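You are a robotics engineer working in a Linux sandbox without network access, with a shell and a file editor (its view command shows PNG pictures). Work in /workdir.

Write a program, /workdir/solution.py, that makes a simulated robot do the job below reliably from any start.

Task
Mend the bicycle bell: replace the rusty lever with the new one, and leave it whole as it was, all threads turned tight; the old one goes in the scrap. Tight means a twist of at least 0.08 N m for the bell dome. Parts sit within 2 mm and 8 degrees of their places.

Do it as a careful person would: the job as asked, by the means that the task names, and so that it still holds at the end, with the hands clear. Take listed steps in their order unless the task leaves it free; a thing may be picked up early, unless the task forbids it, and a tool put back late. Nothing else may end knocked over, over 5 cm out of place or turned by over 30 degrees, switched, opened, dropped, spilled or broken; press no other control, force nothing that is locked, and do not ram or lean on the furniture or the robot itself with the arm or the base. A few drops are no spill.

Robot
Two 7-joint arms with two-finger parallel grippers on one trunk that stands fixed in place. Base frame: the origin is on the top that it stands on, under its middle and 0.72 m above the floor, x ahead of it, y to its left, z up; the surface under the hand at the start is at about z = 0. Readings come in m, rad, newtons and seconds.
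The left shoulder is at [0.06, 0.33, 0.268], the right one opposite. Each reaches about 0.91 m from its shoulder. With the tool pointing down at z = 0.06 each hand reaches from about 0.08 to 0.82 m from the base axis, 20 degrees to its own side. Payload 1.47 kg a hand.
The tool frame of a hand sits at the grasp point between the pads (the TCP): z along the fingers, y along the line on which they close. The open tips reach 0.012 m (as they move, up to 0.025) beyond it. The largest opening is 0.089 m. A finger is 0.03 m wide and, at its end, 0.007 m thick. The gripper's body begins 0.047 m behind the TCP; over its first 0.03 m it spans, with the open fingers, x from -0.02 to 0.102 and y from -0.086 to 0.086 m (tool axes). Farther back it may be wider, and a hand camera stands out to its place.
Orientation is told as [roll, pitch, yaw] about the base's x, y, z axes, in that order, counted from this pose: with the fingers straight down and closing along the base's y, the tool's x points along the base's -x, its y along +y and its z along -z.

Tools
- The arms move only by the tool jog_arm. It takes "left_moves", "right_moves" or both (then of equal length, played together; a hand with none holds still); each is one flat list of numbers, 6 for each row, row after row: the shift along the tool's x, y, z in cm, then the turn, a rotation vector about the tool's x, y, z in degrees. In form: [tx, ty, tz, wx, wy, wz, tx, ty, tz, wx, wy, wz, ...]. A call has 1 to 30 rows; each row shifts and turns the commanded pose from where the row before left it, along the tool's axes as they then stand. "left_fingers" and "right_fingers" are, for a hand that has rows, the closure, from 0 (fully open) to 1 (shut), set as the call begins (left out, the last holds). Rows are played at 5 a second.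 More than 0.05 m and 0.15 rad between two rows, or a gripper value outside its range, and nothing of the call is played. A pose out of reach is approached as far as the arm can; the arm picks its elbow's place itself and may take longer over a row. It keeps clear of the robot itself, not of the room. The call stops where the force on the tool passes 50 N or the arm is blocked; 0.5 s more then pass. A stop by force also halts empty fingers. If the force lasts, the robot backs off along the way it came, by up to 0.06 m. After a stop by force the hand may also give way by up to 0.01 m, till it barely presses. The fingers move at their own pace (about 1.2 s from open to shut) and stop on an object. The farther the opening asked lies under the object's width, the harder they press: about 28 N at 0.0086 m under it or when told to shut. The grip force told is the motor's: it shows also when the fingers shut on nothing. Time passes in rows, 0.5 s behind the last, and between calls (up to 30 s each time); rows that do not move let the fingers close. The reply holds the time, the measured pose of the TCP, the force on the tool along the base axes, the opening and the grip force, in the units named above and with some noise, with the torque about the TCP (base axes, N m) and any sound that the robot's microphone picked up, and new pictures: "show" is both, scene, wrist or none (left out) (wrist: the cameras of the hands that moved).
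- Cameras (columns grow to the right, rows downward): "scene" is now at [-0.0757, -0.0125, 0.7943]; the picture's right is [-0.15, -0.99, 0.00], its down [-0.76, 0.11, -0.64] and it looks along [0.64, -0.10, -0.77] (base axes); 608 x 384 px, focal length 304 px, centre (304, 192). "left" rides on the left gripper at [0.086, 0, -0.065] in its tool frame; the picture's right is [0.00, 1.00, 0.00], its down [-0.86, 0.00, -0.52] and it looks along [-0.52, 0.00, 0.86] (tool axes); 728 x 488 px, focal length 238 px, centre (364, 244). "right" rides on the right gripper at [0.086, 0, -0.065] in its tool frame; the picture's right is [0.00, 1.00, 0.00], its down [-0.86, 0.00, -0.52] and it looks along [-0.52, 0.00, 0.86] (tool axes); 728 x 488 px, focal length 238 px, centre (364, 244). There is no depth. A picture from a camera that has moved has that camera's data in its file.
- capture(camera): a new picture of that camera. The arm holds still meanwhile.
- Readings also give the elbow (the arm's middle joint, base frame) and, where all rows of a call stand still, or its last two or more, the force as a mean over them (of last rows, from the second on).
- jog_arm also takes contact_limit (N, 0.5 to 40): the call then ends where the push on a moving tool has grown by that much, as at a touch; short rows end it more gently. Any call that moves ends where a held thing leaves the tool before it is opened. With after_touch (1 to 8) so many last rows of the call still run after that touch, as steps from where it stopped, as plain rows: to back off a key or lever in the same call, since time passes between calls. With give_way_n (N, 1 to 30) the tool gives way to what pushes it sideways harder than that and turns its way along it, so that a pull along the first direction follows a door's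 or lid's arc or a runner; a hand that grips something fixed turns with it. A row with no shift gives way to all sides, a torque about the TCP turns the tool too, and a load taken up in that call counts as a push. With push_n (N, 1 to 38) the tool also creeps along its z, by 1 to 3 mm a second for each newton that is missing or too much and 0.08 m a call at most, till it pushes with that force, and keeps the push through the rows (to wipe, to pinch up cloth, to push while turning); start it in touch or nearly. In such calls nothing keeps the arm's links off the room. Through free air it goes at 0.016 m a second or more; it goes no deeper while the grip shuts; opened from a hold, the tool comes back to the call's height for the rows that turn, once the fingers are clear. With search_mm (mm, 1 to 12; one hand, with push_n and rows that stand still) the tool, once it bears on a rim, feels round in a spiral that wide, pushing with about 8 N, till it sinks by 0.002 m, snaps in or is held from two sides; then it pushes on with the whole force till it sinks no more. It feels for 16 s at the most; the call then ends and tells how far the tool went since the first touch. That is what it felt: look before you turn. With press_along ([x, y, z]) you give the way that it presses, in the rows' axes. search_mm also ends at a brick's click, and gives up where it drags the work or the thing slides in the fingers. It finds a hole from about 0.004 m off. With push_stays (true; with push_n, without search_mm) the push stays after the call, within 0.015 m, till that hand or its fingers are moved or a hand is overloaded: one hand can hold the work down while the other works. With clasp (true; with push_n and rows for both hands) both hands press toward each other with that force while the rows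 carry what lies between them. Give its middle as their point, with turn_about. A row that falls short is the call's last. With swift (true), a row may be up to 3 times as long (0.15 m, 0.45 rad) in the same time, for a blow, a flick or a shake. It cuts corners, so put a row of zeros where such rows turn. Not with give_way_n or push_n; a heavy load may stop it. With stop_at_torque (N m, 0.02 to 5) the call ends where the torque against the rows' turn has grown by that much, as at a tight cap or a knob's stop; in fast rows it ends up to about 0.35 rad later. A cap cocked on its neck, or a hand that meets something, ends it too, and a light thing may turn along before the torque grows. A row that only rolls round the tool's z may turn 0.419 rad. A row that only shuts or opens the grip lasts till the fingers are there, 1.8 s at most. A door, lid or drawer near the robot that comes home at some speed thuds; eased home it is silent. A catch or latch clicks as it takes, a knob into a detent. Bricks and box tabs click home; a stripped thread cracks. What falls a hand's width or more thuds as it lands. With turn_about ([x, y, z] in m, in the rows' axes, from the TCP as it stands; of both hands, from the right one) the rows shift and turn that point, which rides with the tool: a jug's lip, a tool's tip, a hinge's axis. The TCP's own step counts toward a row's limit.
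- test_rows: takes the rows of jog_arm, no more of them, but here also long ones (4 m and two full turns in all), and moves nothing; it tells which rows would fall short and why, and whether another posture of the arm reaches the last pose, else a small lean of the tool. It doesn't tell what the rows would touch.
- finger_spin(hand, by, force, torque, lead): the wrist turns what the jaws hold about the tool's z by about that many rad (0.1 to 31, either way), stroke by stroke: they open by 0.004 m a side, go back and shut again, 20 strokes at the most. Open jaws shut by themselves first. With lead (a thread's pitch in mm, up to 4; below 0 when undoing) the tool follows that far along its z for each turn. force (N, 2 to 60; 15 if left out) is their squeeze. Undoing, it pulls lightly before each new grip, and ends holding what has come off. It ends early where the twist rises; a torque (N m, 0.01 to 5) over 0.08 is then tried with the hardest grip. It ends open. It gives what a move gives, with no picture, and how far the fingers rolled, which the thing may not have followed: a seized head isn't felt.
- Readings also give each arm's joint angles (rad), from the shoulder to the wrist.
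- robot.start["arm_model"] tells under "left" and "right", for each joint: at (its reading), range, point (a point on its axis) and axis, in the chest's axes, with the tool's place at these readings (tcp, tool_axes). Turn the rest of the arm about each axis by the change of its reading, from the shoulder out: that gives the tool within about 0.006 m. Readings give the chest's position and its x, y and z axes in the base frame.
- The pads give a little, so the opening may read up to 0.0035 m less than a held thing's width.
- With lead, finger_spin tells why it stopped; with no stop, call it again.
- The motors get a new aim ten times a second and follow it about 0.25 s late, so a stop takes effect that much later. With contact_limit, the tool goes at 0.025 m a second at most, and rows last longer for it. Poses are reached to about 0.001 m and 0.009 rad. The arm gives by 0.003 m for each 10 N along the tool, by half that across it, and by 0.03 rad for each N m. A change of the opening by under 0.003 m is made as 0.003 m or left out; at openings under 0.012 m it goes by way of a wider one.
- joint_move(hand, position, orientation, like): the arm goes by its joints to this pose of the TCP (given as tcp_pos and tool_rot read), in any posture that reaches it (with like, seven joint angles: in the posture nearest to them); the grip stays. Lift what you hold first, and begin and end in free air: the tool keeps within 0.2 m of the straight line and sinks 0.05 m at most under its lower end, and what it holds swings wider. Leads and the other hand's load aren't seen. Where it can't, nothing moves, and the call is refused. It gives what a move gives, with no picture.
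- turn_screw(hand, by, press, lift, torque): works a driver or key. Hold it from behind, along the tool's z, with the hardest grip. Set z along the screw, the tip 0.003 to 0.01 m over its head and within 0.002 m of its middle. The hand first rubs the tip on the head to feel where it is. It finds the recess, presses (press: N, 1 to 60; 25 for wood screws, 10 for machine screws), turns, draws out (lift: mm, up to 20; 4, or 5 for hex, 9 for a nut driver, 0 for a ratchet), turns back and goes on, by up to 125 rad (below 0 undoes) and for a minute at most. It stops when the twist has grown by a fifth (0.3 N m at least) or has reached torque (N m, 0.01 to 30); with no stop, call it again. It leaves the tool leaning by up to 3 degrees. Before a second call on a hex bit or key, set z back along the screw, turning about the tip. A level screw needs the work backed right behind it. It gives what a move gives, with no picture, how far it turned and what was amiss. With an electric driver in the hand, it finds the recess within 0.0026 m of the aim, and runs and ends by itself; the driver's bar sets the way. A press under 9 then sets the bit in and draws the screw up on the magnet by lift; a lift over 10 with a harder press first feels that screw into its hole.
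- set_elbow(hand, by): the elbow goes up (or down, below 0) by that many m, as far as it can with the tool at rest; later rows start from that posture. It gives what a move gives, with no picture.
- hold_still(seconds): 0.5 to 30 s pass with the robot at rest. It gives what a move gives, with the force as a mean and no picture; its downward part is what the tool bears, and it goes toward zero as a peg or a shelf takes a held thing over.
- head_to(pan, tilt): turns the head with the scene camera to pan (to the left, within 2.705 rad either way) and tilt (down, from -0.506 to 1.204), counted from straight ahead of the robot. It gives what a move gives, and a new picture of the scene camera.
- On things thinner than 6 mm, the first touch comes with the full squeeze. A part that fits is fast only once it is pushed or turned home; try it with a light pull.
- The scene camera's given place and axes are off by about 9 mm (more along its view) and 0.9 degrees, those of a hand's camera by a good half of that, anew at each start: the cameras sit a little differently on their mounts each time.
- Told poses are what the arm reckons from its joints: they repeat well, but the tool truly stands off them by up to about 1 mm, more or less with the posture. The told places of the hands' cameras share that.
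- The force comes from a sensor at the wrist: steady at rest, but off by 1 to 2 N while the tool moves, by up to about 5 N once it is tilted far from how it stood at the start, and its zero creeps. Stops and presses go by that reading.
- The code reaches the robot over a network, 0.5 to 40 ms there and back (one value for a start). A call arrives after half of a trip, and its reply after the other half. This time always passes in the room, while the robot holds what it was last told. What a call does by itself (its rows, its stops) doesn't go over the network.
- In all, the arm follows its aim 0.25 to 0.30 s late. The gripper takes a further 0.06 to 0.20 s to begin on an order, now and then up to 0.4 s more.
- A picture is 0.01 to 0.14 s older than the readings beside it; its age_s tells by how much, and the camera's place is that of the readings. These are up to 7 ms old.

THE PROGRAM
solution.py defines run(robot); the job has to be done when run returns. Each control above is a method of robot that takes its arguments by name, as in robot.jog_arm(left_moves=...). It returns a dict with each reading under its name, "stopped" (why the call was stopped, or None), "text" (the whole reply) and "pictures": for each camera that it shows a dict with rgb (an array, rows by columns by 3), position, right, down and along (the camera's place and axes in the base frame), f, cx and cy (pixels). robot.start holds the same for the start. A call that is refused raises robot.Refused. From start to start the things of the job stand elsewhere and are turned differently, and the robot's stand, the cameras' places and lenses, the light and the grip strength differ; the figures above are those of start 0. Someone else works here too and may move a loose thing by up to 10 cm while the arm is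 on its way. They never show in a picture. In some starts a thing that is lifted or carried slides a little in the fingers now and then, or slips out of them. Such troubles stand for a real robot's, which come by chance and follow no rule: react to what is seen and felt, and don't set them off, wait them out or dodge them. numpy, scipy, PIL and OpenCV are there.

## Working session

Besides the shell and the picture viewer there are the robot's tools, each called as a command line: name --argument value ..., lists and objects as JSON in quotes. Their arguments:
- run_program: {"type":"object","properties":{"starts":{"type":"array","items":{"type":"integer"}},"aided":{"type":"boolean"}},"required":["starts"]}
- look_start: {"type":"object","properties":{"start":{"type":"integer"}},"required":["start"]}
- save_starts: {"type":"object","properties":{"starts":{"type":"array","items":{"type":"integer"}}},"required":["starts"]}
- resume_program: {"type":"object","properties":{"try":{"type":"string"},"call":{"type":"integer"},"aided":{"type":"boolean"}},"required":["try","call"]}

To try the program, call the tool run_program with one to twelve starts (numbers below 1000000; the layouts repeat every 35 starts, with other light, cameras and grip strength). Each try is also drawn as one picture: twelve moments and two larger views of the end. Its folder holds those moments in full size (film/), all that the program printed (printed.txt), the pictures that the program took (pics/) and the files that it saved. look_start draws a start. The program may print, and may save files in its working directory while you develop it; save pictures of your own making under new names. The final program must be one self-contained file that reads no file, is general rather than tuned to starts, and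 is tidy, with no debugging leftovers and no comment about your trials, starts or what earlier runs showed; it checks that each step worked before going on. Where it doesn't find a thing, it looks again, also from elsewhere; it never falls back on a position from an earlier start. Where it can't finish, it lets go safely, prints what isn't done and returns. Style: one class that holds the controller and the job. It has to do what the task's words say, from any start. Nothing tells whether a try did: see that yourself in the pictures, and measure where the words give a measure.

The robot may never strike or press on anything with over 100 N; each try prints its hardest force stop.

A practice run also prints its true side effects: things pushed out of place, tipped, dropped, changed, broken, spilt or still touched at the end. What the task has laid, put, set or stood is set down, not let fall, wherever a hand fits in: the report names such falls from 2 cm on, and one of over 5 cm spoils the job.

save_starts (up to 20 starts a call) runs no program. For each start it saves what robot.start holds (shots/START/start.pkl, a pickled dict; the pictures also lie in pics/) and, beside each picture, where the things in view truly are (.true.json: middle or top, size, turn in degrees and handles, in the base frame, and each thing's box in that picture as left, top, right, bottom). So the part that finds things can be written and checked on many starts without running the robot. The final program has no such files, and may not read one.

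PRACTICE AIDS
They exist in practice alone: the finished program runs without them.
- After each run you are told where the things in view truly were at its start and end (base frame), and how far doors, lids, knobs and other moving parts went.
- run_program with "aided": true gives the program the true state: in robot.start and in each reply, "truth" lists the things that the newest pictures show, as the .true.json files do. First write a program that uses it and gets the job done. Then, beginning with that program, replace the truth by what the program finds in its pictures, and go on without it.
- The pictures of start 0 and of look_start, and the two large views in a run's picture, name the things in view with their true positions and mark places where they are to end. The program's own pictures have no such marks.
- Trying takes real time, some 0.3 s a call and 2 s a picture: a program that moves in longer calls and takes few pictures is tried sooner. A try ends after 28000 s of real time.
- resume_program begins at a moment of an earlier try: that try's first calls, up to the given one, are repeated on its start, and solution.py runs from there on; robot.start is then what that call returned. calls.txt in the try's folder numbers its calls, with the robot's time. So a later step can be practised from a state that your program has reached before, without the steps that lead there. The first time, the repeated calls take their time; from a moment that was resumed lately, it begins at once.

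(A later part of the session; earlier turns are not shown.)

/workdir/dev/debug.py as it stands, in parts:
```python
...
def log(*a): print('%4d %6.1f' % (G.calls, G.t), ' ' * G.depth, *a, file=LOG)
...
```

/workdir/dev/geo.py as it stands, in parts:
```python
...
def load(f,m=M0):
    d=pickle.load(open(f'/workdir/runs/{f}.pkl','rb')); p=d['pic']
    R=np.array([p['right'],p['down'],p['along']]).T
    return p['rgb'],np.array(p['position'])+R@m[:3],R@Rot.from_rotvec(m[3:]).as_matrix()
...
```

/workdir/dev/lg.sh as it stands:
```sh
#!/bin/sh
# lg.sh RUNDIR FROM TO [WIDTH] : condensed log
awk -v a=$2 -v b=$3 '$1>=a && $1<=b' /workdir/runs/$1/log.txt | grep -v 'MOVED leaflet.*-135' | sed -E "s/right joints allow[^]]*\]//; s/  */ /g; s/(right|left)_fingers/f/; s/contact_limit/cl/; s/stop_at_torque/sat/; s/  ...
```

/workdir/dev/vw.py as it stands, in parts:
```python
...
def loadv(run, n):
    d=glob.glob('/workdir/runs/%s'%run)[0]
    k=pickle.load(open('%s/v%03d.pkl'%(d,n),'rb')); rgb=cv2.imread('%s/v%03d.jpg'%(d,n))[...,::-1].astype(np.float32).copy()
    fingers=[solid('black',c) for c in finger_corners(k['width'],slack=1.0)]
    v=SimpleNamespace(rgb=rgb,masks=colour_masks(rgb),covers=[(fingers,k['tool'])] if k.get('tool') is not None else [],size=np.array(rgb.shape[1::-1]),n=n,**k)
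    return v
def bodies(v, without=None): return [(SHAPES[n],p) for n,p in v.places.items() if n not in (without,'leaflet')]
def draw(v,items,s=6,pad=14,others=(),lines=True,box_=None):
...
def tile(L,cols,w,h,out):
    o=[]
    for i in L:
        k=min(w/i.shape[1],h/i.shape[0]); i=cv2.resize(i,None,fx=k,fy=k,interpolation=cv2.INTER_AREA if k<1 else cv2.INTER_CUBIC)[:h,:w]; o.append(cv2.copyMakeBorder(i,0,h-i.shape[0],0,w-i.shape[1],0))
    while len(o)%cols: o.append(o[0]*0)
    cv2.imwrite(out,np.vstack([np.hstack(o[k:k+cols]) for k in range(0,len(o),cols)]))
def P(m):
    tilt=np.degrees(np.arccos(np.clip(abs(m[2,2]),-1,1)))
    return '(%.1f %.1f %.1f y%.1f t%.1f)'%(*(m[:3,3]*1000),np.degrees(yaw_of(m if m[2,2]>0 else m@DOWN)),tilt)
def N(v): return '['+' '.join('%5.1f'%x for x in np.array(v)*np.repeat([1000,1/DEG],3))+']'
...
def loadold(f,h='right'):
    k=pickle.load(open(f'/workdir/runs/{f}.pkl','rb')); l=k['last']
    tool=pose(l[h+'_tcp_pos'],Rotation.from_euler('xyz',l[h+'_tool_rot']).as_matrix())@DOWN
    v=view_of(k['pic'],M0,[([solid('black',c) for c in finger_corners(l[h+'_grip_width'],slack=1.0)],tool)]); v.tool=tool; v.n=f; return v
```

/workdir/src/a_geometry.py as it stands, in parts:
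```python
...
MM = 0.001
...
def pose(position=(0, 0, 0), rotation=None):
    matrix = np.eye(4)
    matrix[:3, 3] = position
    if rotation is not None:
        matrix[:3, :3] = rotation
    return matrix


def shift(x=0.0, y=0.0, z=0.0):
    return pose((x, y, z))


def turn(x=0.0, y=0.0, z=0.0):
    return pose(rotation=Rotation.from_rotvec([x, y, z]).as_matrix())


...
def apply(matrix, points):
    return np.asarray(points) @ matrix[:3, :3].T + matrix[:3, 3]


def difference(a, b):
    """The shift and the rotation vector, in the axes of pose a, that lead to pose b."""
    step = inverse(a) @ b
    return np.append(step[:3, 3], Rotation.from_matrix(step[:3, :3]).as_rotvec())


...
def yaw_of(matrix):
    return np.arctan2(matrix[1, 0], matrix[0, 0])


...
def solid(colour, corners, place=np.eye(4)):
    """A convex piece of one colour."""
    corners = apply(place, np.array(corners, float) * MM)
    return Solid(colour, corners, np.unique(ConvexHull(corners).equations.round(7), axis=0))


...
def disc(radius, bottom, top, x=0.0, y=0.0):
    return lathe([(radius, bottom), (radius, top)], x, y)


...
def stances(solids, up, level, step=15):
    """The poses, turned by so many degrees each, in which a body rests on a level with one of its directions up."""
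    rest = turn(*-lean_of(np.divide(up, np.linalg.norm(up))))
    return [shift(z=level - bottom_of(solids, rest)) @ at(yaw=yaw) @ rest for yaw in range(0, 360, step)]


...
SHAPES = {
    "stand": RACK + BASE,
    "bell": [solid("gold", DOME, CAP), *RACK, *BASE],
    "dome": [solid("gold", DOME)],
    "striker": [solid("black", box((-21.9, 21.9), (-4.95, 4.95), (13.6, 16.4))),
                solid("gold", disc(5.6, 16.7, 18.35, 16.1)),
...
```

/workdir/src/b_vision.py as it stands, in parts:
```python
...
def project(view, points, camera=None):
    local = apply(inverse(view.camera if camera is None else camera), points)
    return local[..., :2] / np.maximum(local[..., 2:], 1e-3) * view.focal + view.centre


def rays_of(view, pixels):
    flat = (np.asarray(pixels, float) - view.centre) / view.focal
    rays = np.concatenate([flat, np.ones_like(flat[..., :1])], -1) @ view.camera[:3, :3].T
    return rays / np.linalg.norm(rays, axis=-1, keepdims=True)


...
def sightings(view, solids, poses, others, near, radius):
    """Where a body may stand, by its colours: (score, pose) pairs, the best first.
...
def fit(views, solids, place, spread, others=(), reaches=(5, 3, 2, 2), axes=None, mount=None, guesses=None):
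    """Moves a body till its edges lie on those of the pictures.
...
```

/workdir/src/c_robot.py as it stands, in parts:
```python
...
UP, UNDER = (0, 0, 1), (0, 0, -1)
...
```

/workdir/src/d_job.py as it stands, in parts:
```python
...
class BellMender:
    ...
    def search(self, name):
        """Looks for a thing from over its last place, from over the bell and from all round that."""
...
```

View /workdir/view/a.png

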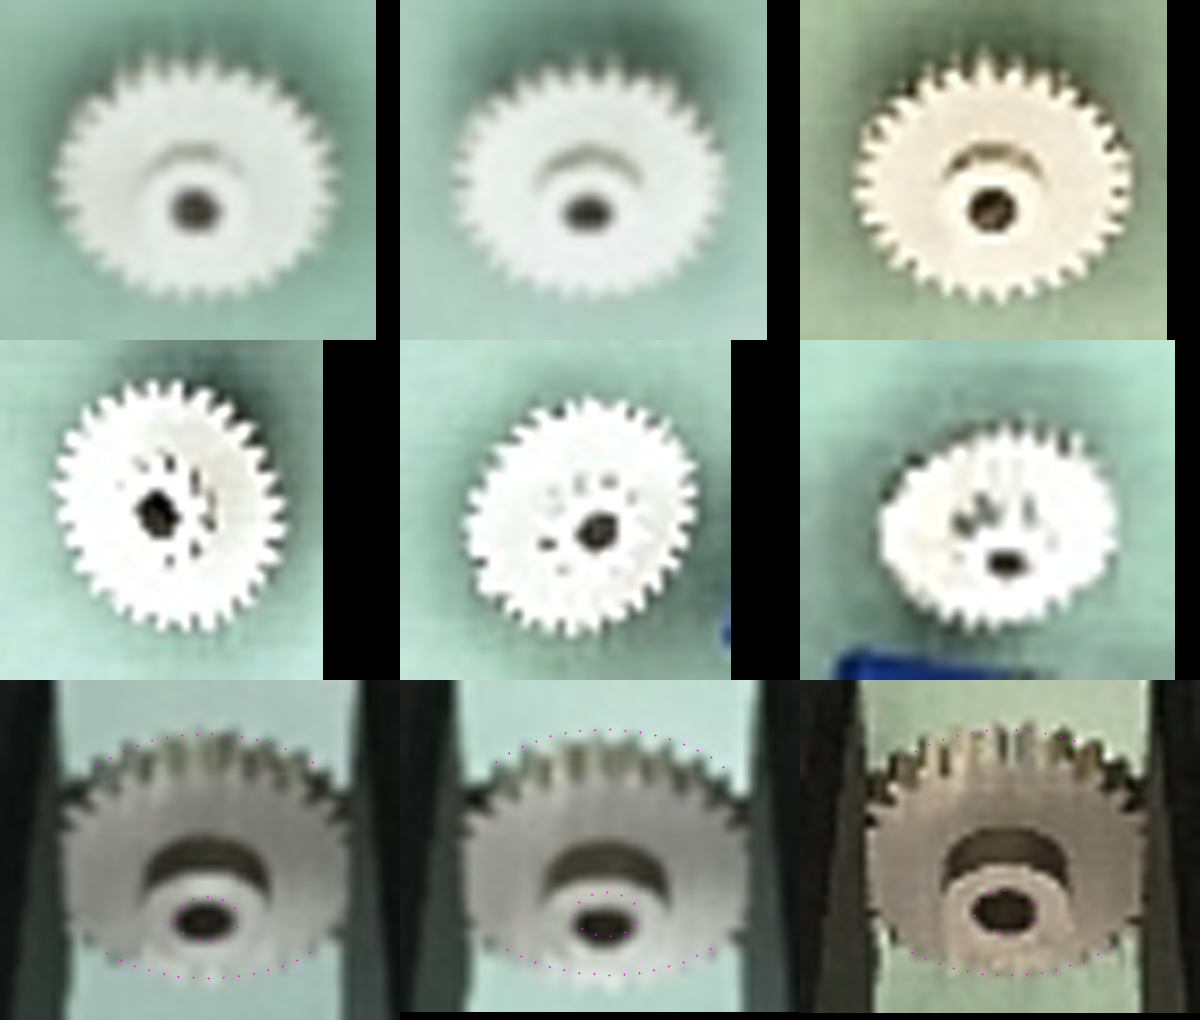

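```bash
cd /workdir && cat > dev/t_gear.py <<'E'
exec(open('/workdir/dev/vw.py').read())
def tri(V,c):
    A=np.zeros((3,3)); b=np.zeros(3); R=[]
    for v in V:
        p=project(v,c); x,y=p.round().astype(int); w=v.rgb[y-6:y+7,x-6:x+7].mean(2)
        g=cv2.GaussianBlur(w,(0,0),1.2); j,i=np.unravel_index(g.argmin(),g.shape); x,y=x-6+i,y-6+j
        w=v.rgb[y-3:y+4,x-3:x+4].mean(2); m=np.maximum((w.min()+w.max())/2-w,0); yy,xx=np.mgrid[-3:4,-3:4]
        q=np.array([x+(m*xx).sum()/m.sum(),y+(m*yy).sum()/m.sum()]); r=rays_of(v,q); M=np.eye(3)-np.outer(r,r); A+=M; b+=M@v.camera[:3,3]; R.append((M,v.camera[:3,3]))
    X=np.linalg.solve(A,b); return X,[round(1e3*np.linalg.norm(M@(X-o)),2) for M,o in R]
def discfit(V,c):
    for th in (1.5,2,2.5,3):
      for r in (10,10.6):
        so=[solid('cream',disc(r,-th/2,th/2))]
        p,sh,_=fit(V,so,pose(c),(3,3,3,0,0,0)); print('  th',th,'r',r,P(p),'%.2f'%sh)
V=[loadv('022_start4',n) for n in (17,18,19,20)]
print('level',V[0].level, [np.round(v.camera[:3,3],3) for v in V])
X,res=tri(V,np.array([.264,-.141,.011])); print('inverted hole',X*1e3,res); discfit(V,[X[0],X[1],.005])
V=[loadold('009_start0/tg%d'%n) for n in range(3)]
print([np.round(v.camera[:3,3],3) for v in V])
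s=[p for v in V for p in sightings(v,SHAPES['gear'],stances(SHAPES['gear'],UP,0,360),[],np.array([.5,-.1]),.5)]
s.sort(key=lambda p:-p[0]); print(P(s[0][1]))
X,res=tri(V,s[0][1][:3,3]+[0,0,.012]); print('upright hole',X*1e3,res); discfit(V,[X[0],X[1],.007])
E
python3 dev/t_gear.py; grep -n "place\|level" runs/022_start4/log.txt | head -12 | cut -c1-160
```

```text
level -0.0004999999999999919 [array([ 0.226, -0.167,  0.222]), array([ 0.288, -0.071,  0.221]), array([ 0.191, -0.007,  0.222]), array([ 0.128, -0.103,  0.222])]
inverted hole [ 264.10056115 -141.87051919   11.63136642] [np.float64(0.34), np.float64(0.25), np.float64(0.09), np.float64(0.38)]
  th 1.5 r 10 (264.2 -141.9 6.5 y0.0 t0.0) 0.89
  th 1.5 r 10.6 (264.4 -141.9 6.2 y0.0 t0.0) 0.94
  th 2 r 10 (264.3 -141.9 6.5 y0.0 t0.0) 0.90
  th 2 r 10.6 (264.4 -141.9 6.0 y0.0 t0.0) 0.91
  th 2.5 r 10 (264.3 -142.0 6.2 y0.0 t0.0) 0.88
  th 2.5 r 10.6 (264.4 -141.9 5.9 y0.0 t0.0) 0.88
  th 3 r 10 (264.3 -141.9 6.3 y0.0 t0.0) 0.95
  th 3 r 10.6 (264.3 -141.9 5.8 y0.0 t0.0) 0.83
50:  39   53.6   place stand (279.5 -299.9 -0.5 y-90.0 t0.0) TRUE [0.28, -0.3, 0.084] y-90.0 t0
51:  39   53.6   place gear (276.3 -315.1 65.5 y78.5 t0.0) 
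52:  39   53.6   place striker (279.5 -299.9 65.5 y-90.0 t0.0) 
53:  39   53.6   place rusty lever (262.4 -290.8 65.5 y160.0 t0.0) TRUE [0.252, -0.294, 0.073] y-90.0 t0
54:  39   53.6   place dome (279.5 -299.9 70.8 y160.0 t0.0) TRUE [0.28, -0.3, 0.084] y-90.0 t0
55:  39   53.6   place leaflet (518.0 -217.4 0.2 y-92.2 t0.0) TRUE [0.515, -0.215, 0.133] y-92.0 t0
56:  39   53.6   place tray (288.9 -563.0 -0.5 y89.7 t0.0) TRUE [0.29, -0.56, 0.012] y-90.0 t0
57:  39   53.6   place new lever (290.5 -163.6 -0.5 y-179.8 t0.0) TRUE [0.282, -0.171, 0.007] y-70.0 t0Traceback (most recent call last):
  File "/workdir/dev/t_gear.py", line 18, in <module>
    V=[loadold('009_start0/tg%d'%n) for n in range(3)]
       ~~~~~~~^^^^^^^^^^^^^^^^^^^^^
  File "<string>", line 36, in loadold
  File "<string>", line 263, in view_of
ValueError: setting an array element with a sequence. The requested array has an inhomogeneous shape after 3 dimensions. The detected shape was (1, 2, 4) + inhomogeneous part.
```

```bash
cd /workdir && sed -i "s/v=view_of(k\['pic'\],M0,\[/v=view_of(k['pic'],tool,inverse(tool)@camera_of(k['pic'])@M0,[/" dev/vw.py && python3 dev/t_gear.py | tail -11
```

```text
[array([ 0.414, -0.28 ,  0.098]), array([ 0.414, -0.219,  0.038]), array([ 0.415, -0.195,  0.108])]
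(413.2 -281.5 0.0 y0.0 t0.0)
upright hole [ 412.23859427 -280.11163871   12.15112629] [np.float64(0.24), np.float64(0.62), np.float64(0.76)]
  th 1.5 r 10 (412.8 -280.0 8.3 y0.0 t0.0) 0.43
  th 1.5 r 10.6 (412.5 -280.1 7.6 y0.0 t0.0) 0.48
  th 2 r 10 (412.7 -280.0 8.0 y0.0 t0.0) 0.37
  th 2 r 10.6 (412.5 -280.1 7.2 y0.0 t0.0) 0.51
  th 2.5 r 10 (412.8 -280.0 7.5 y0.0 t0.0) 0.39
  th 2.5 r 10.6 (412.5 -280.2 6.9 y0.0 t0.0) 0.51
  th 3 r 10 (412.9 -280.0 6.9 y0.0 t0.0) 0.40
  th 3 r 10.6 (412.5 -280.3 6.8 y0.0 t0.0) 0.49
```

```bash
cd /workdir && cat > dev/t_gear2.py <<'E'
exec(open('/workdir/dev/vw.py').read())
V=[loadold('009_start0/tg%d'%n) for n in range(3)]
p=shift(.4125,-.2801,0)
ims=[draw(v,[(SHAPES['gear'],p)],s=10,pad=6,lines=l) for l in (False,True) for v in V]
tile(ims,3,400,340,'/workdir/view/a.png')
E
python3 dev/t_gear2.py
```

```text
(no output)
```

View /workdir/view/a.png

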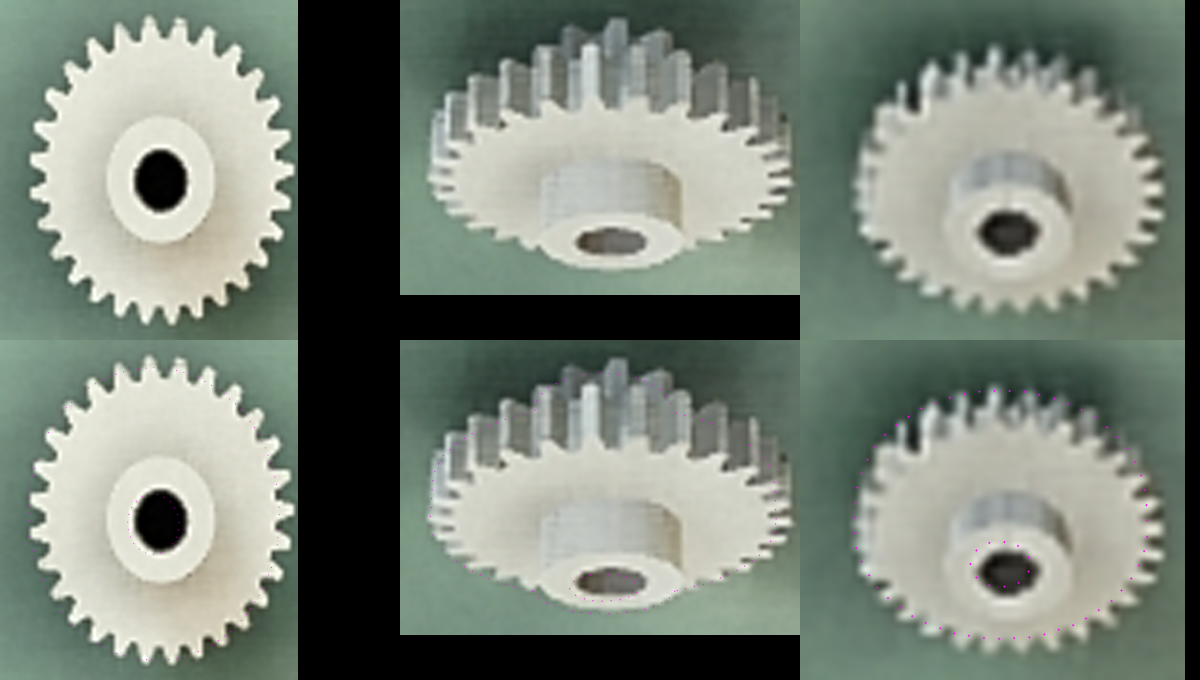

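```bash
cd /workdir && cat > dev/t_gear3.py <<'E'
exec(open('/workdir/dev/vw.py').read())
def spec(v,p,r,z):
    a=np.linspace(0,2*np.pi,72,endpoint=False)
    px=project(v,apply(p,np.c_[r*np.cos(a),r*np.sin(a),z+0*a]*MM))
    g=cv2.remap(v.rgb,px[None].astype(np.float32),None,cv2.INTER_CUBIC)[0].mean(1)
    return np.abs(np.fft.rfft(g))/36
def show(tag,V,p):
    for r,z in ((4.2,12),(4.2,10),(4.2,8)):
        for v in V: print(tag,r,z,' '.join('%4.1f'%x for x in spec(v,p,r,z)[6:18]))
V=[loadv('022_start4',n) for n in (17,18,19,20)]
show('inv',V,shift(.2641,-.1419,-.0005))
for run,n in [('021_start2',19),('021_start27',25)]:
    v=loadv(run,n); p=fit([v],SHAPES['gear'],v.places['gear'],(6,6,0,0,0,0),bodies(v,'gear'))[0]; show('up ',[v],p)
E
python3 dev/t_gear3.py
```

```text
inv 4.2 12  4.4  1.3 22.8 44.9 17.8 17.9 13.0  5.2  6.2  2.3  2.3  2.9
inv 4.2 12  7.0 12.1  4.6 16.0 20.1  2.8  6.4  4.2  6.1  1.9  3.5  2.7
inv 4.2 12  5.9  3.9  5.7 13.6 10.5  5.8  3.9  2.1  0.9  0.8  0.7  0.5
inv 4.2 12  8.7  5.8  4.5 18.7 20.5  6.6  4.4  6.1  5.3  3.5  2.1  1.5
inv 4.2 10  2.0 10.0 34.4 23.3 22.8 30.9  6.0  6.7  1.1  2.8  1.7  2.7
inv 4.2 10 13.0  6.9 21.6 20.8  3.6 13.9  5.0  4.9  1.8  5.1  2.3  3.5
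inv 4.2 10  4.8 16.2 20.0  5.0  0.9  4.4  1.9  4.8  1.2  1.2  0.7  0.6
inv 4.2 10 10.9 11.0 22.6  7.7  6.3  2.0  3.0  3.5  4.8  0.4  0.4  1.2
inv 4.2 8  5.8 15.3 22.8 13.7 40.7 13.5  9.4  3.0  4.4  2.1  1.0  5.3
inv 4.2 8 12.4 16.8 17.9  7.9 16.8  5.0  6.2  3.9  3.6  3.5  2.8  2.2
inv 4.2 8 30.6 17.6 10.0  5.7 13.2  9.9  7.2  2.3  1.8  1.8  0.3  0.3
inv 4.2 8  9.8 10.0  5.1 10.6  5.1 10.7  5.3  1.3  4.1  0.9  1.2  1.4
up  4.2 12  0.7  0.4  0.1  0.6  0.5  0.8  0.2  0.6  0.3  0.2  0.2  0.2
up  4.2 10  1.3  1.8  2.0  1.8  1.0  1.1  0.5  0.9  0.7  0.4  0.3  0.1
up  4.2 8  2.5  2.4  2.8  0.1  2.5  0.5  0.6  0.0  0.6  0.3  0.1  0.3
up  4.2 12  2.5  1.2  0.4  1.5  1.2  1.8  1.5  0.5  0.3  0.9  0.9  0.9
up  4.2 10  2.1  6.1  8.2  7.0  5.7  4.1  3.5  2.2  1.9  3.4  2.7  1.8
up  4.2 8 11.7  6.0  3.2  1.7  2.7  2.6  4.3  1.3  3.1  3.2  0.8  3.1
```

```bash
cd /workdir && for r in 021_start2 021_start27 020_start5 020_start26 017_start0; do echo == $r; grep -n "MOVED bell dome\|UNSCREW\|SCREW_ON\|TIGHTEN\|SLIP_ON dome" runs/$r/log.txt | sed -E 's/ +/ /g' | awk '/UNSCREW|SCREW_ON|TIGHTEN|SLIP_ON/{print prev; print $0} {prev=$0} END{print prev}' | cut -c1-150; done; grep -h "MOVED" runs/02[0-2]*/log.txt | grep -v "bell dome\|leaflet" | sed -E 's/ +/ /g' | cut -c1-140 | head -40; ls runs/021_start2 | grep -v "^v0"
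```

```text
== 021_start2

64: 42 70.3 UNSCREW
107: 85 136.0 MOVED bell dome [0.509, 0.269, 0.086] 46.0 0 -> [0.509, 0.269, 0.09] 46.0 0
441: 259 356.9 SLIP_ON dome
441: 259 356.9 SLIP_ON dome
447: 262 363.8 SCREW_ON
447: 262 363.8 SCREW_ON
454: 268 376.4 TIGHTEN
454: 268 376.4 TIGHTEN
485: 297 407.1 TIGHTEN
485: 297 407.1 TIGHTEN
516: 326 437.9 TIGHTEN
516: 326 437.9 TIGHTEN
547: 355 468.9 TIGHTEN
547: 355 468.9 TIGHTEN
579: 385 500.7 TIGHTEN
579: 385 500.7 TIGHTEN
612: 416 537.2 TIGHTEN
612: 416 537.2 TIGHTEN
646: 448 573.1 TIGHTEN
646: 448 573.1 TIGHTEN
677: 477 605.8 TIGHTEN
677: 477 605.8 TIGHTEN
== 021_start27

64: 42 67.4 UNSCREW
64: 42 67.4 UNSCREW
486: 258 367.1 SLIP_ON dome
486: 258 367.1 SLIP_ON dome
492: 261 374.3 SCREW_ON
492: 261 374.3 SCREW_ON
519: 287 430.5 TIGHTEN
519: 287 430.5 TIGHTEN
== 020_start5

== 020_start26

== 017_start0

 144 216.6 MOVED rusty lever [0.683, 0.467, 0.019] 159.0 15 -> [0.683, 0.469, 0.011] 165.0 0
 140 209.0 MOVED rusty lever [0.812, -0.067, 0.022] -7.0 25 -> [0.815, -0.065, 0.011] -11.0 0
 144 211.3 MOVED rusty lever [0.283, -0.555, 0.016] -151.0 6 -> [0.283, -0.556, 0.011] -152.0 0
 111 168.7 MOVED striker [0.637, -0.16, 0.083] 0.0 8 -> [0.563, -0.12, 0.009] 170.0 180
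 115 167.1 MOVED striker [0.316, -0.295, 0.11] -90.0 3 -> [0.391, -0.192, 0.009] -3.0 180
 153 218.0 MOVED double gear [0.277, -0.315, 0.072] -90.0 0 -> [0.264, -0.141, 0.006] -69.0 180
 175 248.3 MOVED rusty lever [0.252, -0.294, 0.073] -90.0 0 -> [0.248, -0.065, 0.011] 115.0 90
 226 321.7 MOVED new lever [0.349, -0.42, 0.007] -24.0 0 -> [0.153, -0.05, 0.005] -107.0 90
 111 171.6 MOVED striker [0.509, 0.269, 0.075] 65.0 0 -> [0.509, 0.269, 0.075] 57.0 0
 115 177.1 MOVED striker [0.64, 0.301, 0.101] 57.0 2 -> [0.592, 0.166, 0.01] 43.0 131
 116 178.2 MOVED striker [0.592, 0.166, 0.01] 43.0 131 -> [0.6, 0.158, 0.005] 43.0 84
 138 209.9 MOVED double gear [0.435, 0.138, 0.114] 46.0 13 -> [0.426, 0.139, 0.007] 104.0 46
 163 246.7 MOVED rusty lever [0.661, 0.234, 0.074] 45.0 5 -> [0.626, 0.249, 0.005] 127.0 90
calls.txt
film
film.png
log.txt
pics
printed.txt
solution.py
```

```bash
cd /workdir && python3 - <<'E'
import glob,pickle
for r in sorted(glob.glob('runs/02[01]_*')+glob.glob('runs/01[5-8]_*')):
    f=sorted(glob.glob(r+'/v*.pkl'))
    if not f: continue
    out=[]
    for x in f:
        k=pickle.load(open(x,'rb'))
        if 'truth' not in k: continue
        t=k['truth'].get('bell dome')
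        if t and (not out or out[-1][1:]!=(t['yaw'],t['centre'][2])): out.append((x[-7:-4],t['yaw'],t['centre'][2]))
    print(r,out)
E
grep -n "UNSCREW" -A46 runs/021_start27/log.txt | tail -12 | sed -E 's/ +/ /g' | cut -c1-200; sh dev/lg.sh 021_start27 256 320 190
```

```text
runs/015_start0 [('000', 0.0, 0.084), ('008', -37.0, 0.07), ('009', -37.0, 0.013), ('027', -37.0, 0.073), ('028', -38.0, 0.119)]
runs/016_start0 [('000', -37.0, 0.013)]
runs/017_start0 [('000', -37.0, 0.013)]
runs/018_start1 [('000', -90.0, 0.084), ('008', -42.0, 0.074), ('009', -41.0, 0.013)]
runs/018_start2 [('000', 45.0, 0.084), ('008', 53.0, 0.073), ('009', 53.0, 0.013)]
runs/018_start27 [('000', 45.0, 0.084), ('008', 49.0, 0.075), ('009', 49.0, 0.013)]
runs/018_start9 [('000', -90.0, 0.084)]
runs/020_start14 [('000', -90.0, 0.084)]
runs/020_start2 [('000', 45.0, 0.084)]
runs/020_start26 [('000', 0.0, 0.084)]
runs/020_start27 [('000', 45.0, 0.084)]
runs/020_start28 [('000', 0.0, 0.084)]
runs/020_start4 [('000', -90.0, 0.084)]
runs/020_start5 [('000', 0.0, 0.084)]
runs/020_start9 [('000', -90.0, 0.084)]
runs/021_start1 [('000', -90.0, 0.084)]
runs/021_start2 [('000', 45.0, 0.084), ('008', 46.0, 0.075), ('009', 46.0, 0.013), ('032', 45.0, 0.072), ('033', 45.0, 0.013), ('034', 45.0, 0.073), ('035', 43.0, 0.118), ('036', 46.0, 0.084)]
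runs/021_start27 [('000', 45.0, 0.084), ('008', 46.0, 0.074), ('009', 46.0, 0.013), ('036', 46.0, 0.072), ('037', 43.0, 0.119), ('038', 43.0, 0.084)]
runs/021_start5 [('000', 0.0, 0.084), ('008', 47.0, 0.075), ('009', 47.0, 0.013)]
runs/021_start7 [('000', 0.0, 0.084)]
runs/021_start9 [('000', -90.0, 0.084), ('008', -44.0, 0.073), ('009', -43.0, 0.013)]
99- 77 124.2 . l jog_a 5 {'left_fingers': 0.47} (438.4 127.3 96.6 y159.9 t0.2) F [-0.2 0. -0.1] Tz -0.01 w57.6 el 5 
100- 78 125.3 . l jog_a 4 {'contact_limit': 2.5} (438.4 127.3 96.6 y159.9 t0.1) F [-0.4 0.1 0.1] Tz 0.03 w57.6 el 5 stopped in row 3 (left hand): F changed by as much as was asked; the commanded pose 
101- 79 127.2 . l jog_a 5 {'left_fingers': 0.24} (438.4 127.2 96.6 y69.5 t0.1) F [-0.3 0.1 0.2] Tz 0.01 w67.5 el 7 
102- 80 129.2 . l jog_a 5 {'left_fingers': 0.47} (438.5 127.4 96.8 y159.9 t0.2) F [-0.1 0. 0.2] Tz 0.01 w57.6 el 5 
103- 81 130.6 . l jog_a 4 {'contact_limit': 2.5} (439.3 127.6 100.3 y159.7 t0.2) F [-0.2 -0.1 0. ] Tz 0.01 w57.6 el 4 
104- 82 132.7 . l jog_a 8 {'contact_limit': 10} (439.2 127.0 135.3 y159.7 t0.2) F [-0.8 0.3 -0.4] Tz 0.01 w57.6 el 1 TRUE [0.439, 0.127, 0.125] y46.0 t0
105- 82 132.7 LAY_DOWN
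106- 84 134.9 . l jog_a 7 (479.9 20.1 85.0 y159.8 t0.2) F [-0.4 0.1 0.3] Tz 0.01 w57.6 el 25 TRUE [0.48, 0.02, 0.074] y46.0 t0
107- 85 134.9 look v8
108- 85 134.9 MEASURE_LOAD
109- 85 134.9 fit dome v8 share 0.89 (479.5 20.4 61.3 y-61.9 t1.5) moved [-0.4 -0.2 1.2 -0.5 1.3 -0.1] TRUE [0.48, 0.02, 0.074] y46.0 t0
110- 85 134.9 fit dome v8 share 0.89 (479.5 20.4 61.3 y-61.9 t1.6) moved [2.6 -0.2 1.1 -0.5 1.3 -0.1] TRUE [0.48, 0.02, 0.074] y46.0 t0
 257 367.1 . l 7 (438.0 128.1 131.0 y115.1 t0.7) F [0.1 0.3 -0.6] Tz 0.0 w56.3 TRUE [0.438, 0.128, 0.119] y43.0 t1
 258 367.1 look v37
 258 367.1 MEASURE_LOAD
 258 367.1 fit dome v37 share 0.91 (438.5 127.4 106.1 y-65.3 t0.8) moved [0.4 0.0 0.2 -0.1 -0.7 -0.1] TRUE [0.438, 0.128, 0.119] y43.0 t1
 258 367.1 fit dome v37 share 0.91 (438.5 127.4 106.1 y-65.3 t0.7) moved [3.3 0.0 0.1 -0.1 -0.7 -0.1] TRUE [0.438, 0.128, 0.119] y43.0 t1
 258 367.1 fit dome v37 share 0.91 (438.5 127.4 106.1 y-65.3 t0.8) moved [-2.6 0.0 0.2 -0.1 -0.8 -0.1] TRUE [0.438, 0.128, 0.119] y43.0 t1
 258 367.1 -> measure_load True
 258 367.1 held vs grip [0.6 -0.0 -0.0 -0.5 -0.1 -0.4]
 258 367.1 fit base v37 share 1.00 (438.6 127.1 -0.2 y44.9 t0.0) moved [-0.0 -0.0 0.0 0.0 0.0 0.0] 
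 258 367.1 SLIP_ON dome
 259 368.8 . l 5 (438.6 126.9 107.2 y115.1 t0.4) F [0.1 0.1 -0.5] Tz 0.01 w56.3 TRUE [0.439, 0.127, 0.095] y43.0 t0
 260 371.6 . l 13 {cl: 1.5} (438.4 127.4 98.9 y115.5 t0.4) F [-0.3 0.2 -0.2] Tz 0.0 w56.3 STOP 11  TRUE [0.438, 0.127, 0.086] y43.0 t0
 261 374.3 . l 10 {push_n: 4, give_way_n: 1} (438.4 127.3 98.9 y115.6 t0.4) F [2.9 -1.4 0.4] Tz -0.01 w56.3 TRUE [0.438, 0.127, 0.086] y42.0 t0
 261 374.3 -> slip_on True
 261 374.3 seat error [0.3 0.1 2.9 -0.1 -0.0 0.3]
 261 374.3 SCREW_ON
 262 375.8 . l 3 {f: 0.24} (438.0 128.2 97.6 y160.2 t0.5) F [0.2 0.3 -0.2] Tz 0.01 w67.5 
 263 376.6 . l 1 (437.8 126.6 95.7 y159.6 t0.2) F [0.1 0.2 -0.2] Tz 0.01 w67.5 
 264 380.7 . l 13 {sat: 0.07, push_n: 3, f: 0.47} (438.5 127.4 96.0 y69.5 t0.1) F [1. 2.5 4.5] Tz 0.01 w57.9 
 265 382.9 . l 5 {f: 0.24} (438.0 126.9 94.1 y160.3 t0.1) F [0.2 0.1 -0.3] Tz 0.0 w68.0 
 266 383.7 . l 1 (439.0 127.3 96.1 y159.6 t0.1) F [-0.3 0.3 -0.5] Tz 0.0 w68.0 
 267 385.8 . l 5 {sat: 0.07, f: 0.47} (438.5 127.0 96.1 y69.7 t0.1) F [-0.5 0.1 0.2] Tz -0.02 w57.9 
 268 387.6 . l 5 {f: 0.24} (438.8 127.2 96.5 y160.1 t0.1) F [0.2 0.1 -0.3] Tz 0.01 w68.0 
 269 389.8 . l 5 {sat: 0.07, f: 0.47} (438.5 127.1 96.6 y69.6 t0.1) F [-0.1 0.4 0.] Tz 0.02 w57.9 
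 270 391.5 . l 5 {f: 0.24} (438.7 127.2 96.4 y160.3 t0.1) F [0. 0.3 -0.1] Tz 0.0 w68.0 
 271 393.9 . l 5 {sat: 0.07, f: 0.47} (438.5 127.2 96.4 y69.8 t0.0) F [-0.2 0.4 0.] Tz -0.02 w57.9 
 272 395.8 . l 5 {f: 0.24} (438.6 127.2 96.2 y160.4 t0.2) F [0.1 0.4 -0.4] Tz 0.0 w68.0 
 273 398.0 . l 5 {sat: 0.07, f: 0.47} (438.6 127.3 96.2 y70.1 t0.1) F [-0.1 0.5 0.1] Tz 0.01 w57.9 
 274 399.9 . l 5 {f: 0.24} (438.6 127.1 96.6 y160.4 t0.1) F [0. 0.2 -0.1] Tz 0.01 w68.0 
 275 402.1 . l 5 {sat: 0.07, f: 0.47} (438.5 127.2 96.6 y70.2 t0.1) F [-0.2 0.5 -0.1] Tz -0.02 w57.9 
 276 404.2 . l 5 {f: 0.24} (438.7 127.1 96.5 y160.0 t0.1) F [0. 0.6 -0.1] Tz 0.0 w68.0 
 277 406.8 . l 5 {sat: 0.07, f: 0.47} (438.5 127.2 96.5 y69.7 t0.1) F [-0.2 0.5 -0.2] Tz 0.0 w57.9 
 278 408.8 . l 5 {f: 0.24} (438.6 127.1 96.2 y160.5 t0.2) F [0. 0.1 -0.5] Tz 0.0 w68.0 
 279 410.7 . l 5 {sat: 0.07, f: 0.47} (438.6 127.3 96.2 y70.1 t0.1) F [0. 0.6 -0.2] Tz -0.01 w57.9 
 280 412.7 . l 5 {f: 0.24} (438.7 127.2 96.0 y160.2 t0.1) F [-0.1 0.2 -0.2] Tz 0.0 w68.0 
 281 414.8 . l 5 {sat: 0.07, f: 0.47} (438.5 127.2 96.0 y70.1 t0.2) F [0. 0.5 -0.1] Tz -0.01 w57.9 
 282 416.8 . l 5 {f: 0.24} (438.8 127.5 96.3 y160.3 t0.1) F [0. 0.3 -0.5] Tz 0.0 w68.0 
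 283 419.1 . l 5 {sat: 0.07, f: 0.47} (438.5 127.2 96.4 y69.9 t0.2) F [0.1 0.3 0.] Tz -0.02 w57.9 
 284 420.9 . l 5 {f: 0.24} (438.7 127.1 96.2 y160.2 t0.2) F [0.4 0.3 -0.3] Tz 0.0 w68.0 
 285 425.1 . l 13 {sat: 0.07, f: 0.47} (438.5 127.1 96.3 y70.0 t0.3) F [-0.1 0.2 0.] Tz -0.02 w57.9 
 286 426.8 . l 5 {f: 0.24} (438.7 127.1 96.1 y160.2 t0.2) F [0.2 0.4 -0.4] Tz 0.01 w68.0 
 287 430.5 . l 13 {sat: 0.07, f: 0.47} (438.6 127.1 96.2 y88.9 t0.2) F [0. 0.5 -0.1] Tz -0.08 w57.9 STOP 11 : the torque grew by the amount asked; the commanded pose is now the measured one 
 287 430.5 TIGHTEN
 288 432.5 . l 5 {f: 0.24} (438.9 127.3 96.0 y160.5 t0.2) F [-0.5 0.4 -0.4] Tz 0.0 w68.0 
 289 434.0 . l 2 {f: 0.47} (439.0 127.3 96.1 y157.5 t0.2) F [0. 0.4 -0.2] Tz 0.1 w56.8 
 290 435.0 . l 2 {f: 0.47} (439.0 127.3 96.1 y154.2 t0.3) F [0.1 0. -0.2] Tz 0.1 w56.8 
 291 436.0 . l 2 {f: 0.47} (439.0 127.3 96.1 y151.6 t0.2) F [0. -0.3 -0.2] Tz 0.13 w56.8 
 292 437.0 . l 2 {f: 0.47} (439.0 127.3 96.1 y148.6 t0.2) F [-0.4 0. 0.] Tz 0.14 w56.8 
 293 438.0 . l 2 {f: 0.47} (439.0 127.2 96.1 y145.5 t0.3) F [-0.1 0.2 -0.1] Tz 0.13 w56.8 
 294 438.9 . l 2 {f: 0.47} (438.9 127.2 96.1 y143.2 t0.2) F [0.1 -0.5 0.] Tz 0.56 w56.8 
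 294 438.9 -> tighten True
 294 438.9 LET_GO
 295 440.1 . l 1 {f: 0.24} (439.0 127.2 96.1 y142.2 t0.2) F [0.3 0.3 -0.3] Tz 0.0 w68.0 
 296 441.0 . l 2 (438.8 126.9 106.8 y142.2 t0.3) F [0.2 0.4 -0.3] Tz -0.01 w68.0 
 297 442.2 . l 3 (438.7 127.0 156.4 y142.2 t0.2) F [0. 0.3 -0.5] Tz -0.01 w68.0 
 298 442.2 look v38
 298 442.2 FEEL_DOME
 300 446.3 . l 12 {f: 1.0} (438.7 127.0 156.1 y-137.9 t0.3) F [0.3 0.3 -0.3] Tz 0.0 w0.0 
 301 449.0 . l 11 {f: 1.0} (439.2 126.6 141.0 y-65.1 t0.3) F [-0.1 0.2 -0.6] Tz 0.01 w0.0 
 302 450.0 . l 2 (439.1 126.7 141.0 y-65.1 t0.3) F [0. 0.2 -0.5] Tz 0.01 w0.0 
 303 451.1 . l 3 {cl: 4} (438.1 127.0 127.0 y-65.2 t0.2) F [0. 0.2 0.1] Tz 0.01 w0.0 
 304 453.4 . l 13 {cl: 2} (438.3 127.4 121.1 y-65.1 t0.1) F [-0.2 0.3 0.4] Tz 0.01 w0.0 STOP 9  
 305 454.2 . l 1 (438.4 127.4 141.1 y-65.1 t0.1) F [-0.2 0.3 -0.5] Tz 0.0 w0.0 
 305 454.2 -> feel_dome 0.09650000000000003
 306 456.4 . l 8 (438.5 127.6 289.8 y-65.1 t0.1) F [0.1 0.3 -0.2] Tz -0.01 w0.0 
 306 456.4 END real 483 s cpu 12
```

```bash
cd /workdir && for r in 021_start2 017_start0 016_start0; do echo == $r; grep -h "Tz" runs/$r/log.txt | tail -45 | sed -E 's/.* y(-?[0-9.]+) t[0-9.]+\).*Tz (-?[0-9.]+) w([0-9.]+).*/\1:\2/' | tr '\n' ' '; echo; done; grep -h "Tz" runs/021_start*/log.txt | grep "w88" | sed -E 's/.*Tz (-?[0-9.]+) w.*/\1/' | sort | uniq -c; sh dev/lg.sh 021_start5 40 48; sh dev/lg.sh 021_start9 40 48
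```

```text
== 021_start2
106.2:0.02 103.2:0.03 100.4:0.03 97.2:0.03 94.1:0.03 91.4:0.03 88.0:0.03 85.1:0.01 160.7:0.02 129.1:0.01 160.5:0.02 160.2:0.01 157.2:0.03 154.2:0.03 150.9:0.03 148.1:0.03 145.2:0.03 142.0:0.04 138.9:0.04 136.1:0.04 133.1:0.04 129.9:0.04 127.0:0.04 124.1:0.03 121.2:0.04 117.9:0.05 114.8:0.05 111.9:0.06 109.1:0.08 106.1:0.09 103.2:0.11 100.2:0.1 97.1:0.14 94.2:0.15 91.2:0.17 91.2:0.02 90.7:0.01 90.7:0.01 -163.1:0.01 -64.9:0.0 -64.9:0.01 -64.9:0.01 -64.9:0.01 -64.9:0.01 -64.9:0.01 
== 017_start0
179.7:0.01 179.7:0.0 161.7:0.0 161.8:0.01 161.8:0.01 161.8:0.0 161.8:0.01 161.8:-0.01 161.8:0.0 161.8:0.0 161.8:0.0 161.8:-0.01 179.6:0.0 179.7:0.02 179.7:0.02 179.7:0.01 155.7:0.01 155.9:0.01 155.9:0.03 155.9:0.01 155.9:0.0 155.8:0.0 155.9:0.01 155.9:0.0 155.9:0.01 155.9:0.01 155.9:0.0 173.9:-0.01 173.9:-0.01 179.6:0.01 179.7:0.0 169.6:0.01 169.1:0.01 169.1:0.01 169.1:0.0 169.1:0.0 169.1:0.02 169.1:0.02 169.1:0.02 169.1:0.01 169.1:0.01 -177.9:0.02 -177.9:0.01 180.0:0.01 180.0:0.01 
== 016_start0
156.8:-0.01 156.8:0.01 156.8:0.0 152.7:-0.01 152.7:0.0 152.7:-0.01 152.7:-0.01 152.7:-0.01 152.7:0.0 156.6:-0.02 156.6:-0.01 156.6:-0.01 156.6:-0.02 156.6:0.0 156.6:0.0 164.9:-0.01 164.7:-0.01 164.7:0.0 164.7:-0.01 164.7:0.0 164.7:-0.01 172.8:0.0 172.7:0.0 172.7:0.0 172.7:0.01 172.7:-0.01 172.7:-0.01 -179.9:0.0 -179.9:0.01 -179.9:0.01 -179.9:0.01 -179.9:-0.01 -179.9:0.0 -175.5:-0.01 -175.6:0.0 -175.6:-0.01 -175.6:-0.01 -175.6:0.0 -175.6:0.0 -171.4:0.0 -171.5:-0.01 -171.5:-0.01 -171.5:-0.01 -171.5:0.0 -171.5:0.0 
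     12 -0.01
      1 -0.02
     48 0.0
     23 0.01
      2 0.02
 40 64.0 . r 1 {f: 0.47} (549.8 -71.0 96.0 y-110.0 t0.3) F [-2.4 0.2 0.6] Tz 0.03 w57.1 
 40 64.0 UNSCREW
 41 65.7 . r 3 {f: 0.24} (551.1 -71.1 95.3 y-155.3 t0.1) F [-0.5 -0.3 -0.3] Tz 0.0 w68.3 
 42 66.5 . r 1 (549.7 -71.2 96.2 y-155.2 t0.2) F [0. -0.6 -0.5] Tz 0.0 w68.3 
 43 68.7 . r 5 {f: 0.47} (550.2 -70.9 96.4 y-64.8 t0.4) F [0.6 -0.3 0.4] Tz 0.0 w57.7 
 44 70.0 . r 4 {cl: 2.5} (550.1 -70.9 96.4 y-65.0 t0.4) F [-0.2 -0.4 0.] Tz -0.02 w57.7 STOP 4  
 45 72.0 . r 5 {f: 0.24} (550.1 -71.2 96.9 y-155.4 t0.4) F [0.1 -0.3 -0.2] Tz 0.0 w68.0 
 46 72.8 . r 1 (550.3 -70.2 95.5 y-154.8 t0.2) F [0.2 -0.1 -0.1] Tz 0.0 w68.0 
 47 74.8 . r 5 {f: 0.47} (550.1 -70.4 95.9 y-64.4 t0.3) F [-0.4 -0.7 2.5] Tz 0.0 w57.7 
 48 75.9 . r 4 {cl: 2.5} (550.1 -70.4 95.9 y-64.7 t0.3) F [0.6 0.3 0.4] Tz 0.02 w57.7 STOP 3  
 41 57.9 . r 3 {f: 0.24} (280.1 -300.3 155.8 y160.1 t0.2) F [-0.1 -0.5 0.5] Tz 0.0 w66.0 
 42 58.8 . r 2 (280.4 -299.4 125.1 y160.0 t0.2) F [-0.1 -0.5 0.6] Tz 0.01 w68.0 
 42 58.8 CLOSE_ON dome
 43 60.5 . r 6 {cl: 4, f: 0.24} (279.7 -300.0 95.5 y160.1 t0.2) F [0.1 -0.3 0.2] Tz 0.01 w68.0 
 44 61.9 . r 1 {f: 0.47} (279.6 -299.8 95.6 y160.1 t0.1) F [-0.1 1.3 0.5] Tz 0.03 w57.1 
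 44 61.9 UNSCREW
 45 63.4 . r 3 {f: 0.24} (279.6 -299.5 95.4 y114.9 t0.0) F [-0.4 -0.6 0.1] Tz 0.01 w68.3 
 46 65.5 . r 5 {f: 0.47} (279.4 -300.2 95.7 y-154.7 t0.0) F [-0.7 0.5 0.5] Tz -0.01 w57.8 
 47 66.6 . r 4 {cl: 2.5} (279.4 -300.1 95.7 y-154.7 t0.0) F [-0.5 -0.2 0.3] Tz 0.03 w57.8 STOP 3  
 48 68.5 . r 5 {f: 0.24} (279.6 -300.0 95.8 y114.8 t0.1) F [0.1 -0.2 0.2] Tz 0.01 w68.0 
```

```bash
cd /workdir && grep -h "left the\|leaves the" runs/0*/log.txt runs/0*/calls.txt 2>/dev/null | sed -E 's/ +/ /g' | cut -c1-330 | head -3; cat > dev/t_conf.py <<'E'
exec(open('/workdir/dev/vw.py').read())
import re
ims=[]
for f in sorted(glob.glob('/workdir/runs/02[01]_*/log.txt')+glob.glob('/workdir/runs/01[5-7]_*/log.txt')):
    run=f.split('/')[-2]; L=open(f).read().split('\n'); cur=None
    for i,l in enumerate(L):
        m=re.search(r' (INSTALL|SCRAP|STRAIGHTEN|SET_ASIDE) (.*)',l)
        if m: cur=m.groups()
        m=re.search(r'look v(\d+)',l)
        if m and cur and any('LET_GO' in x for x in L[i-7:i]) and cur[0] in('INSTALL','SCRAP'):
            try: v=loadv(run,int(m[1]))
            except Exception as e: continue
            name=cur[1].strip()
            if name not in v.places or not hasattr(v,'seated'): continue
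            last=v.places[name]
            if cur[0]=='SCRAP': last=shift(*last[:2,3],v.level+.004)@turn(z=yaw_of(last)); sp=(6,6,0,0,0,10)
            else: sp=(.4,.4,1.5,0,0,8)
            p,sh,_=fit([v],SHAPES[name],last,sp,bodies(v,name))
            print(run,m[1],cur,'%.2f'%sh,N(difference(last,p)))
            if cur[0]=='SCRAP' or name=='gear': ims.append(draw(v,[(SHAPES[name],p)],s=5,others=bodies(v,name)))
tile(ims,4,300,300,'/workdir/view/a.png')
E
python3 dev/t_conf.py
```

```text
 87 130.7 . r jog_a 8 (380.3 -299.7 85.3 y-65.5 t0.3) F [ 0.3 -0.1 -0.3] Tz -0.01 w46.7 el 62 heard: thud stopped in row 8 (right hand): the held thing left the tool; the commanded pose is now the measured one TRUE [0.365, -0.309, 0.013] y3.0 t0
 171 247.9 . r jog_a 15 (421.2 -598.9 202.8 y-106.7 t29.7) F [0.2 0.2 0.4] Tz 0.02 w0.0 el 24 heard: thud stopped in row 12 (right hand): the held thing left the tool; the commanded pose is now the measured one TRUE [0.399, -0.565, 0.007] y158.0 t0
 110 163.9 . r jog_a 3 (556.4 -37.8 137.5 y179.9 t18.9) F [-0.8 0.1 -0.2] Tz 0.0 w0.0 el 20 heard: thud stopped in row 3 (right hand): the held thing left the tool; the commanded pose is now the measured one TRUE [0.45, 0.009, 0.013] y152.0 t101
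015_start0 14 ('SCRAP', 'rusty lever') 0.98 [ -0.5   1.8   0.0   0.0   0.0  -8.4]
021_start2 14 ('SCRAP', 'rusty lever') 0.93 [ -0.5   2.6   0.0   0.0   0.0   4.3]
021_start2 18 ('INSTALL', 'new lever') 0.71 [ -0.0   0.2  -0.4   0.0   0.0   0.7]
021_start2 21 ('INSTALL', 'gear') 0.91 [  0.2   0.8   1.4   0.0   0.0   7.2]
021_start2 24 ('INSTALL', 'gear') 0.76 [  0.1  -0.3   0.9   0.0   0.0  -0.9]
021_start2 28 ('INSTALL', 'striker') 0.92 [  0.2   0.4   0.3   0.0   0.0   0.7]
021_start2 33 ('INSTALL', 'dome') 0.99 [ -0.5  -0.4   0.1   0.0   0.0  -0.7]
021_start2 36 ('INSTALL', 'dome') 0.94 [  0.2   0.2   0.2   0.0   0.0   0.6]
021_start27 14 ('SCRAP', 'rusty lever') 0.93 [  0.2   0.2   0.0   0.0   0.0  -0.0]
021_start27 24 ('INSTALL', 'new lever') 0.92 [ -0.0   0.1  -0.3   0.0   0.0  -0.4]
021_start27 28 ('INSTALL', 'gear') 0.91 [ -0.0  -0.4   0.5   0.0   0.0  -0.0]
021_start27 32 ('INSTALL', 'striker') 0.96 [  0.0  -0.0   0.5   0.0   0.0  -0.3]
021_start27 38 ('INSTALL', 'dome') 1.00 [ -0.4  -0.1   0.2   0.0   0.0   0.8]
021_start5 14 ('SCRAP', 'rusty lever') 0.97 [ -2.1   1.5   0.0   0.0   0.0  -9.0]
021_start9 14 ('SCRAP', 'rusty lever') 0.94 [ -0.0   0.6   0.0   0.0   0.0  -0.8]
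```

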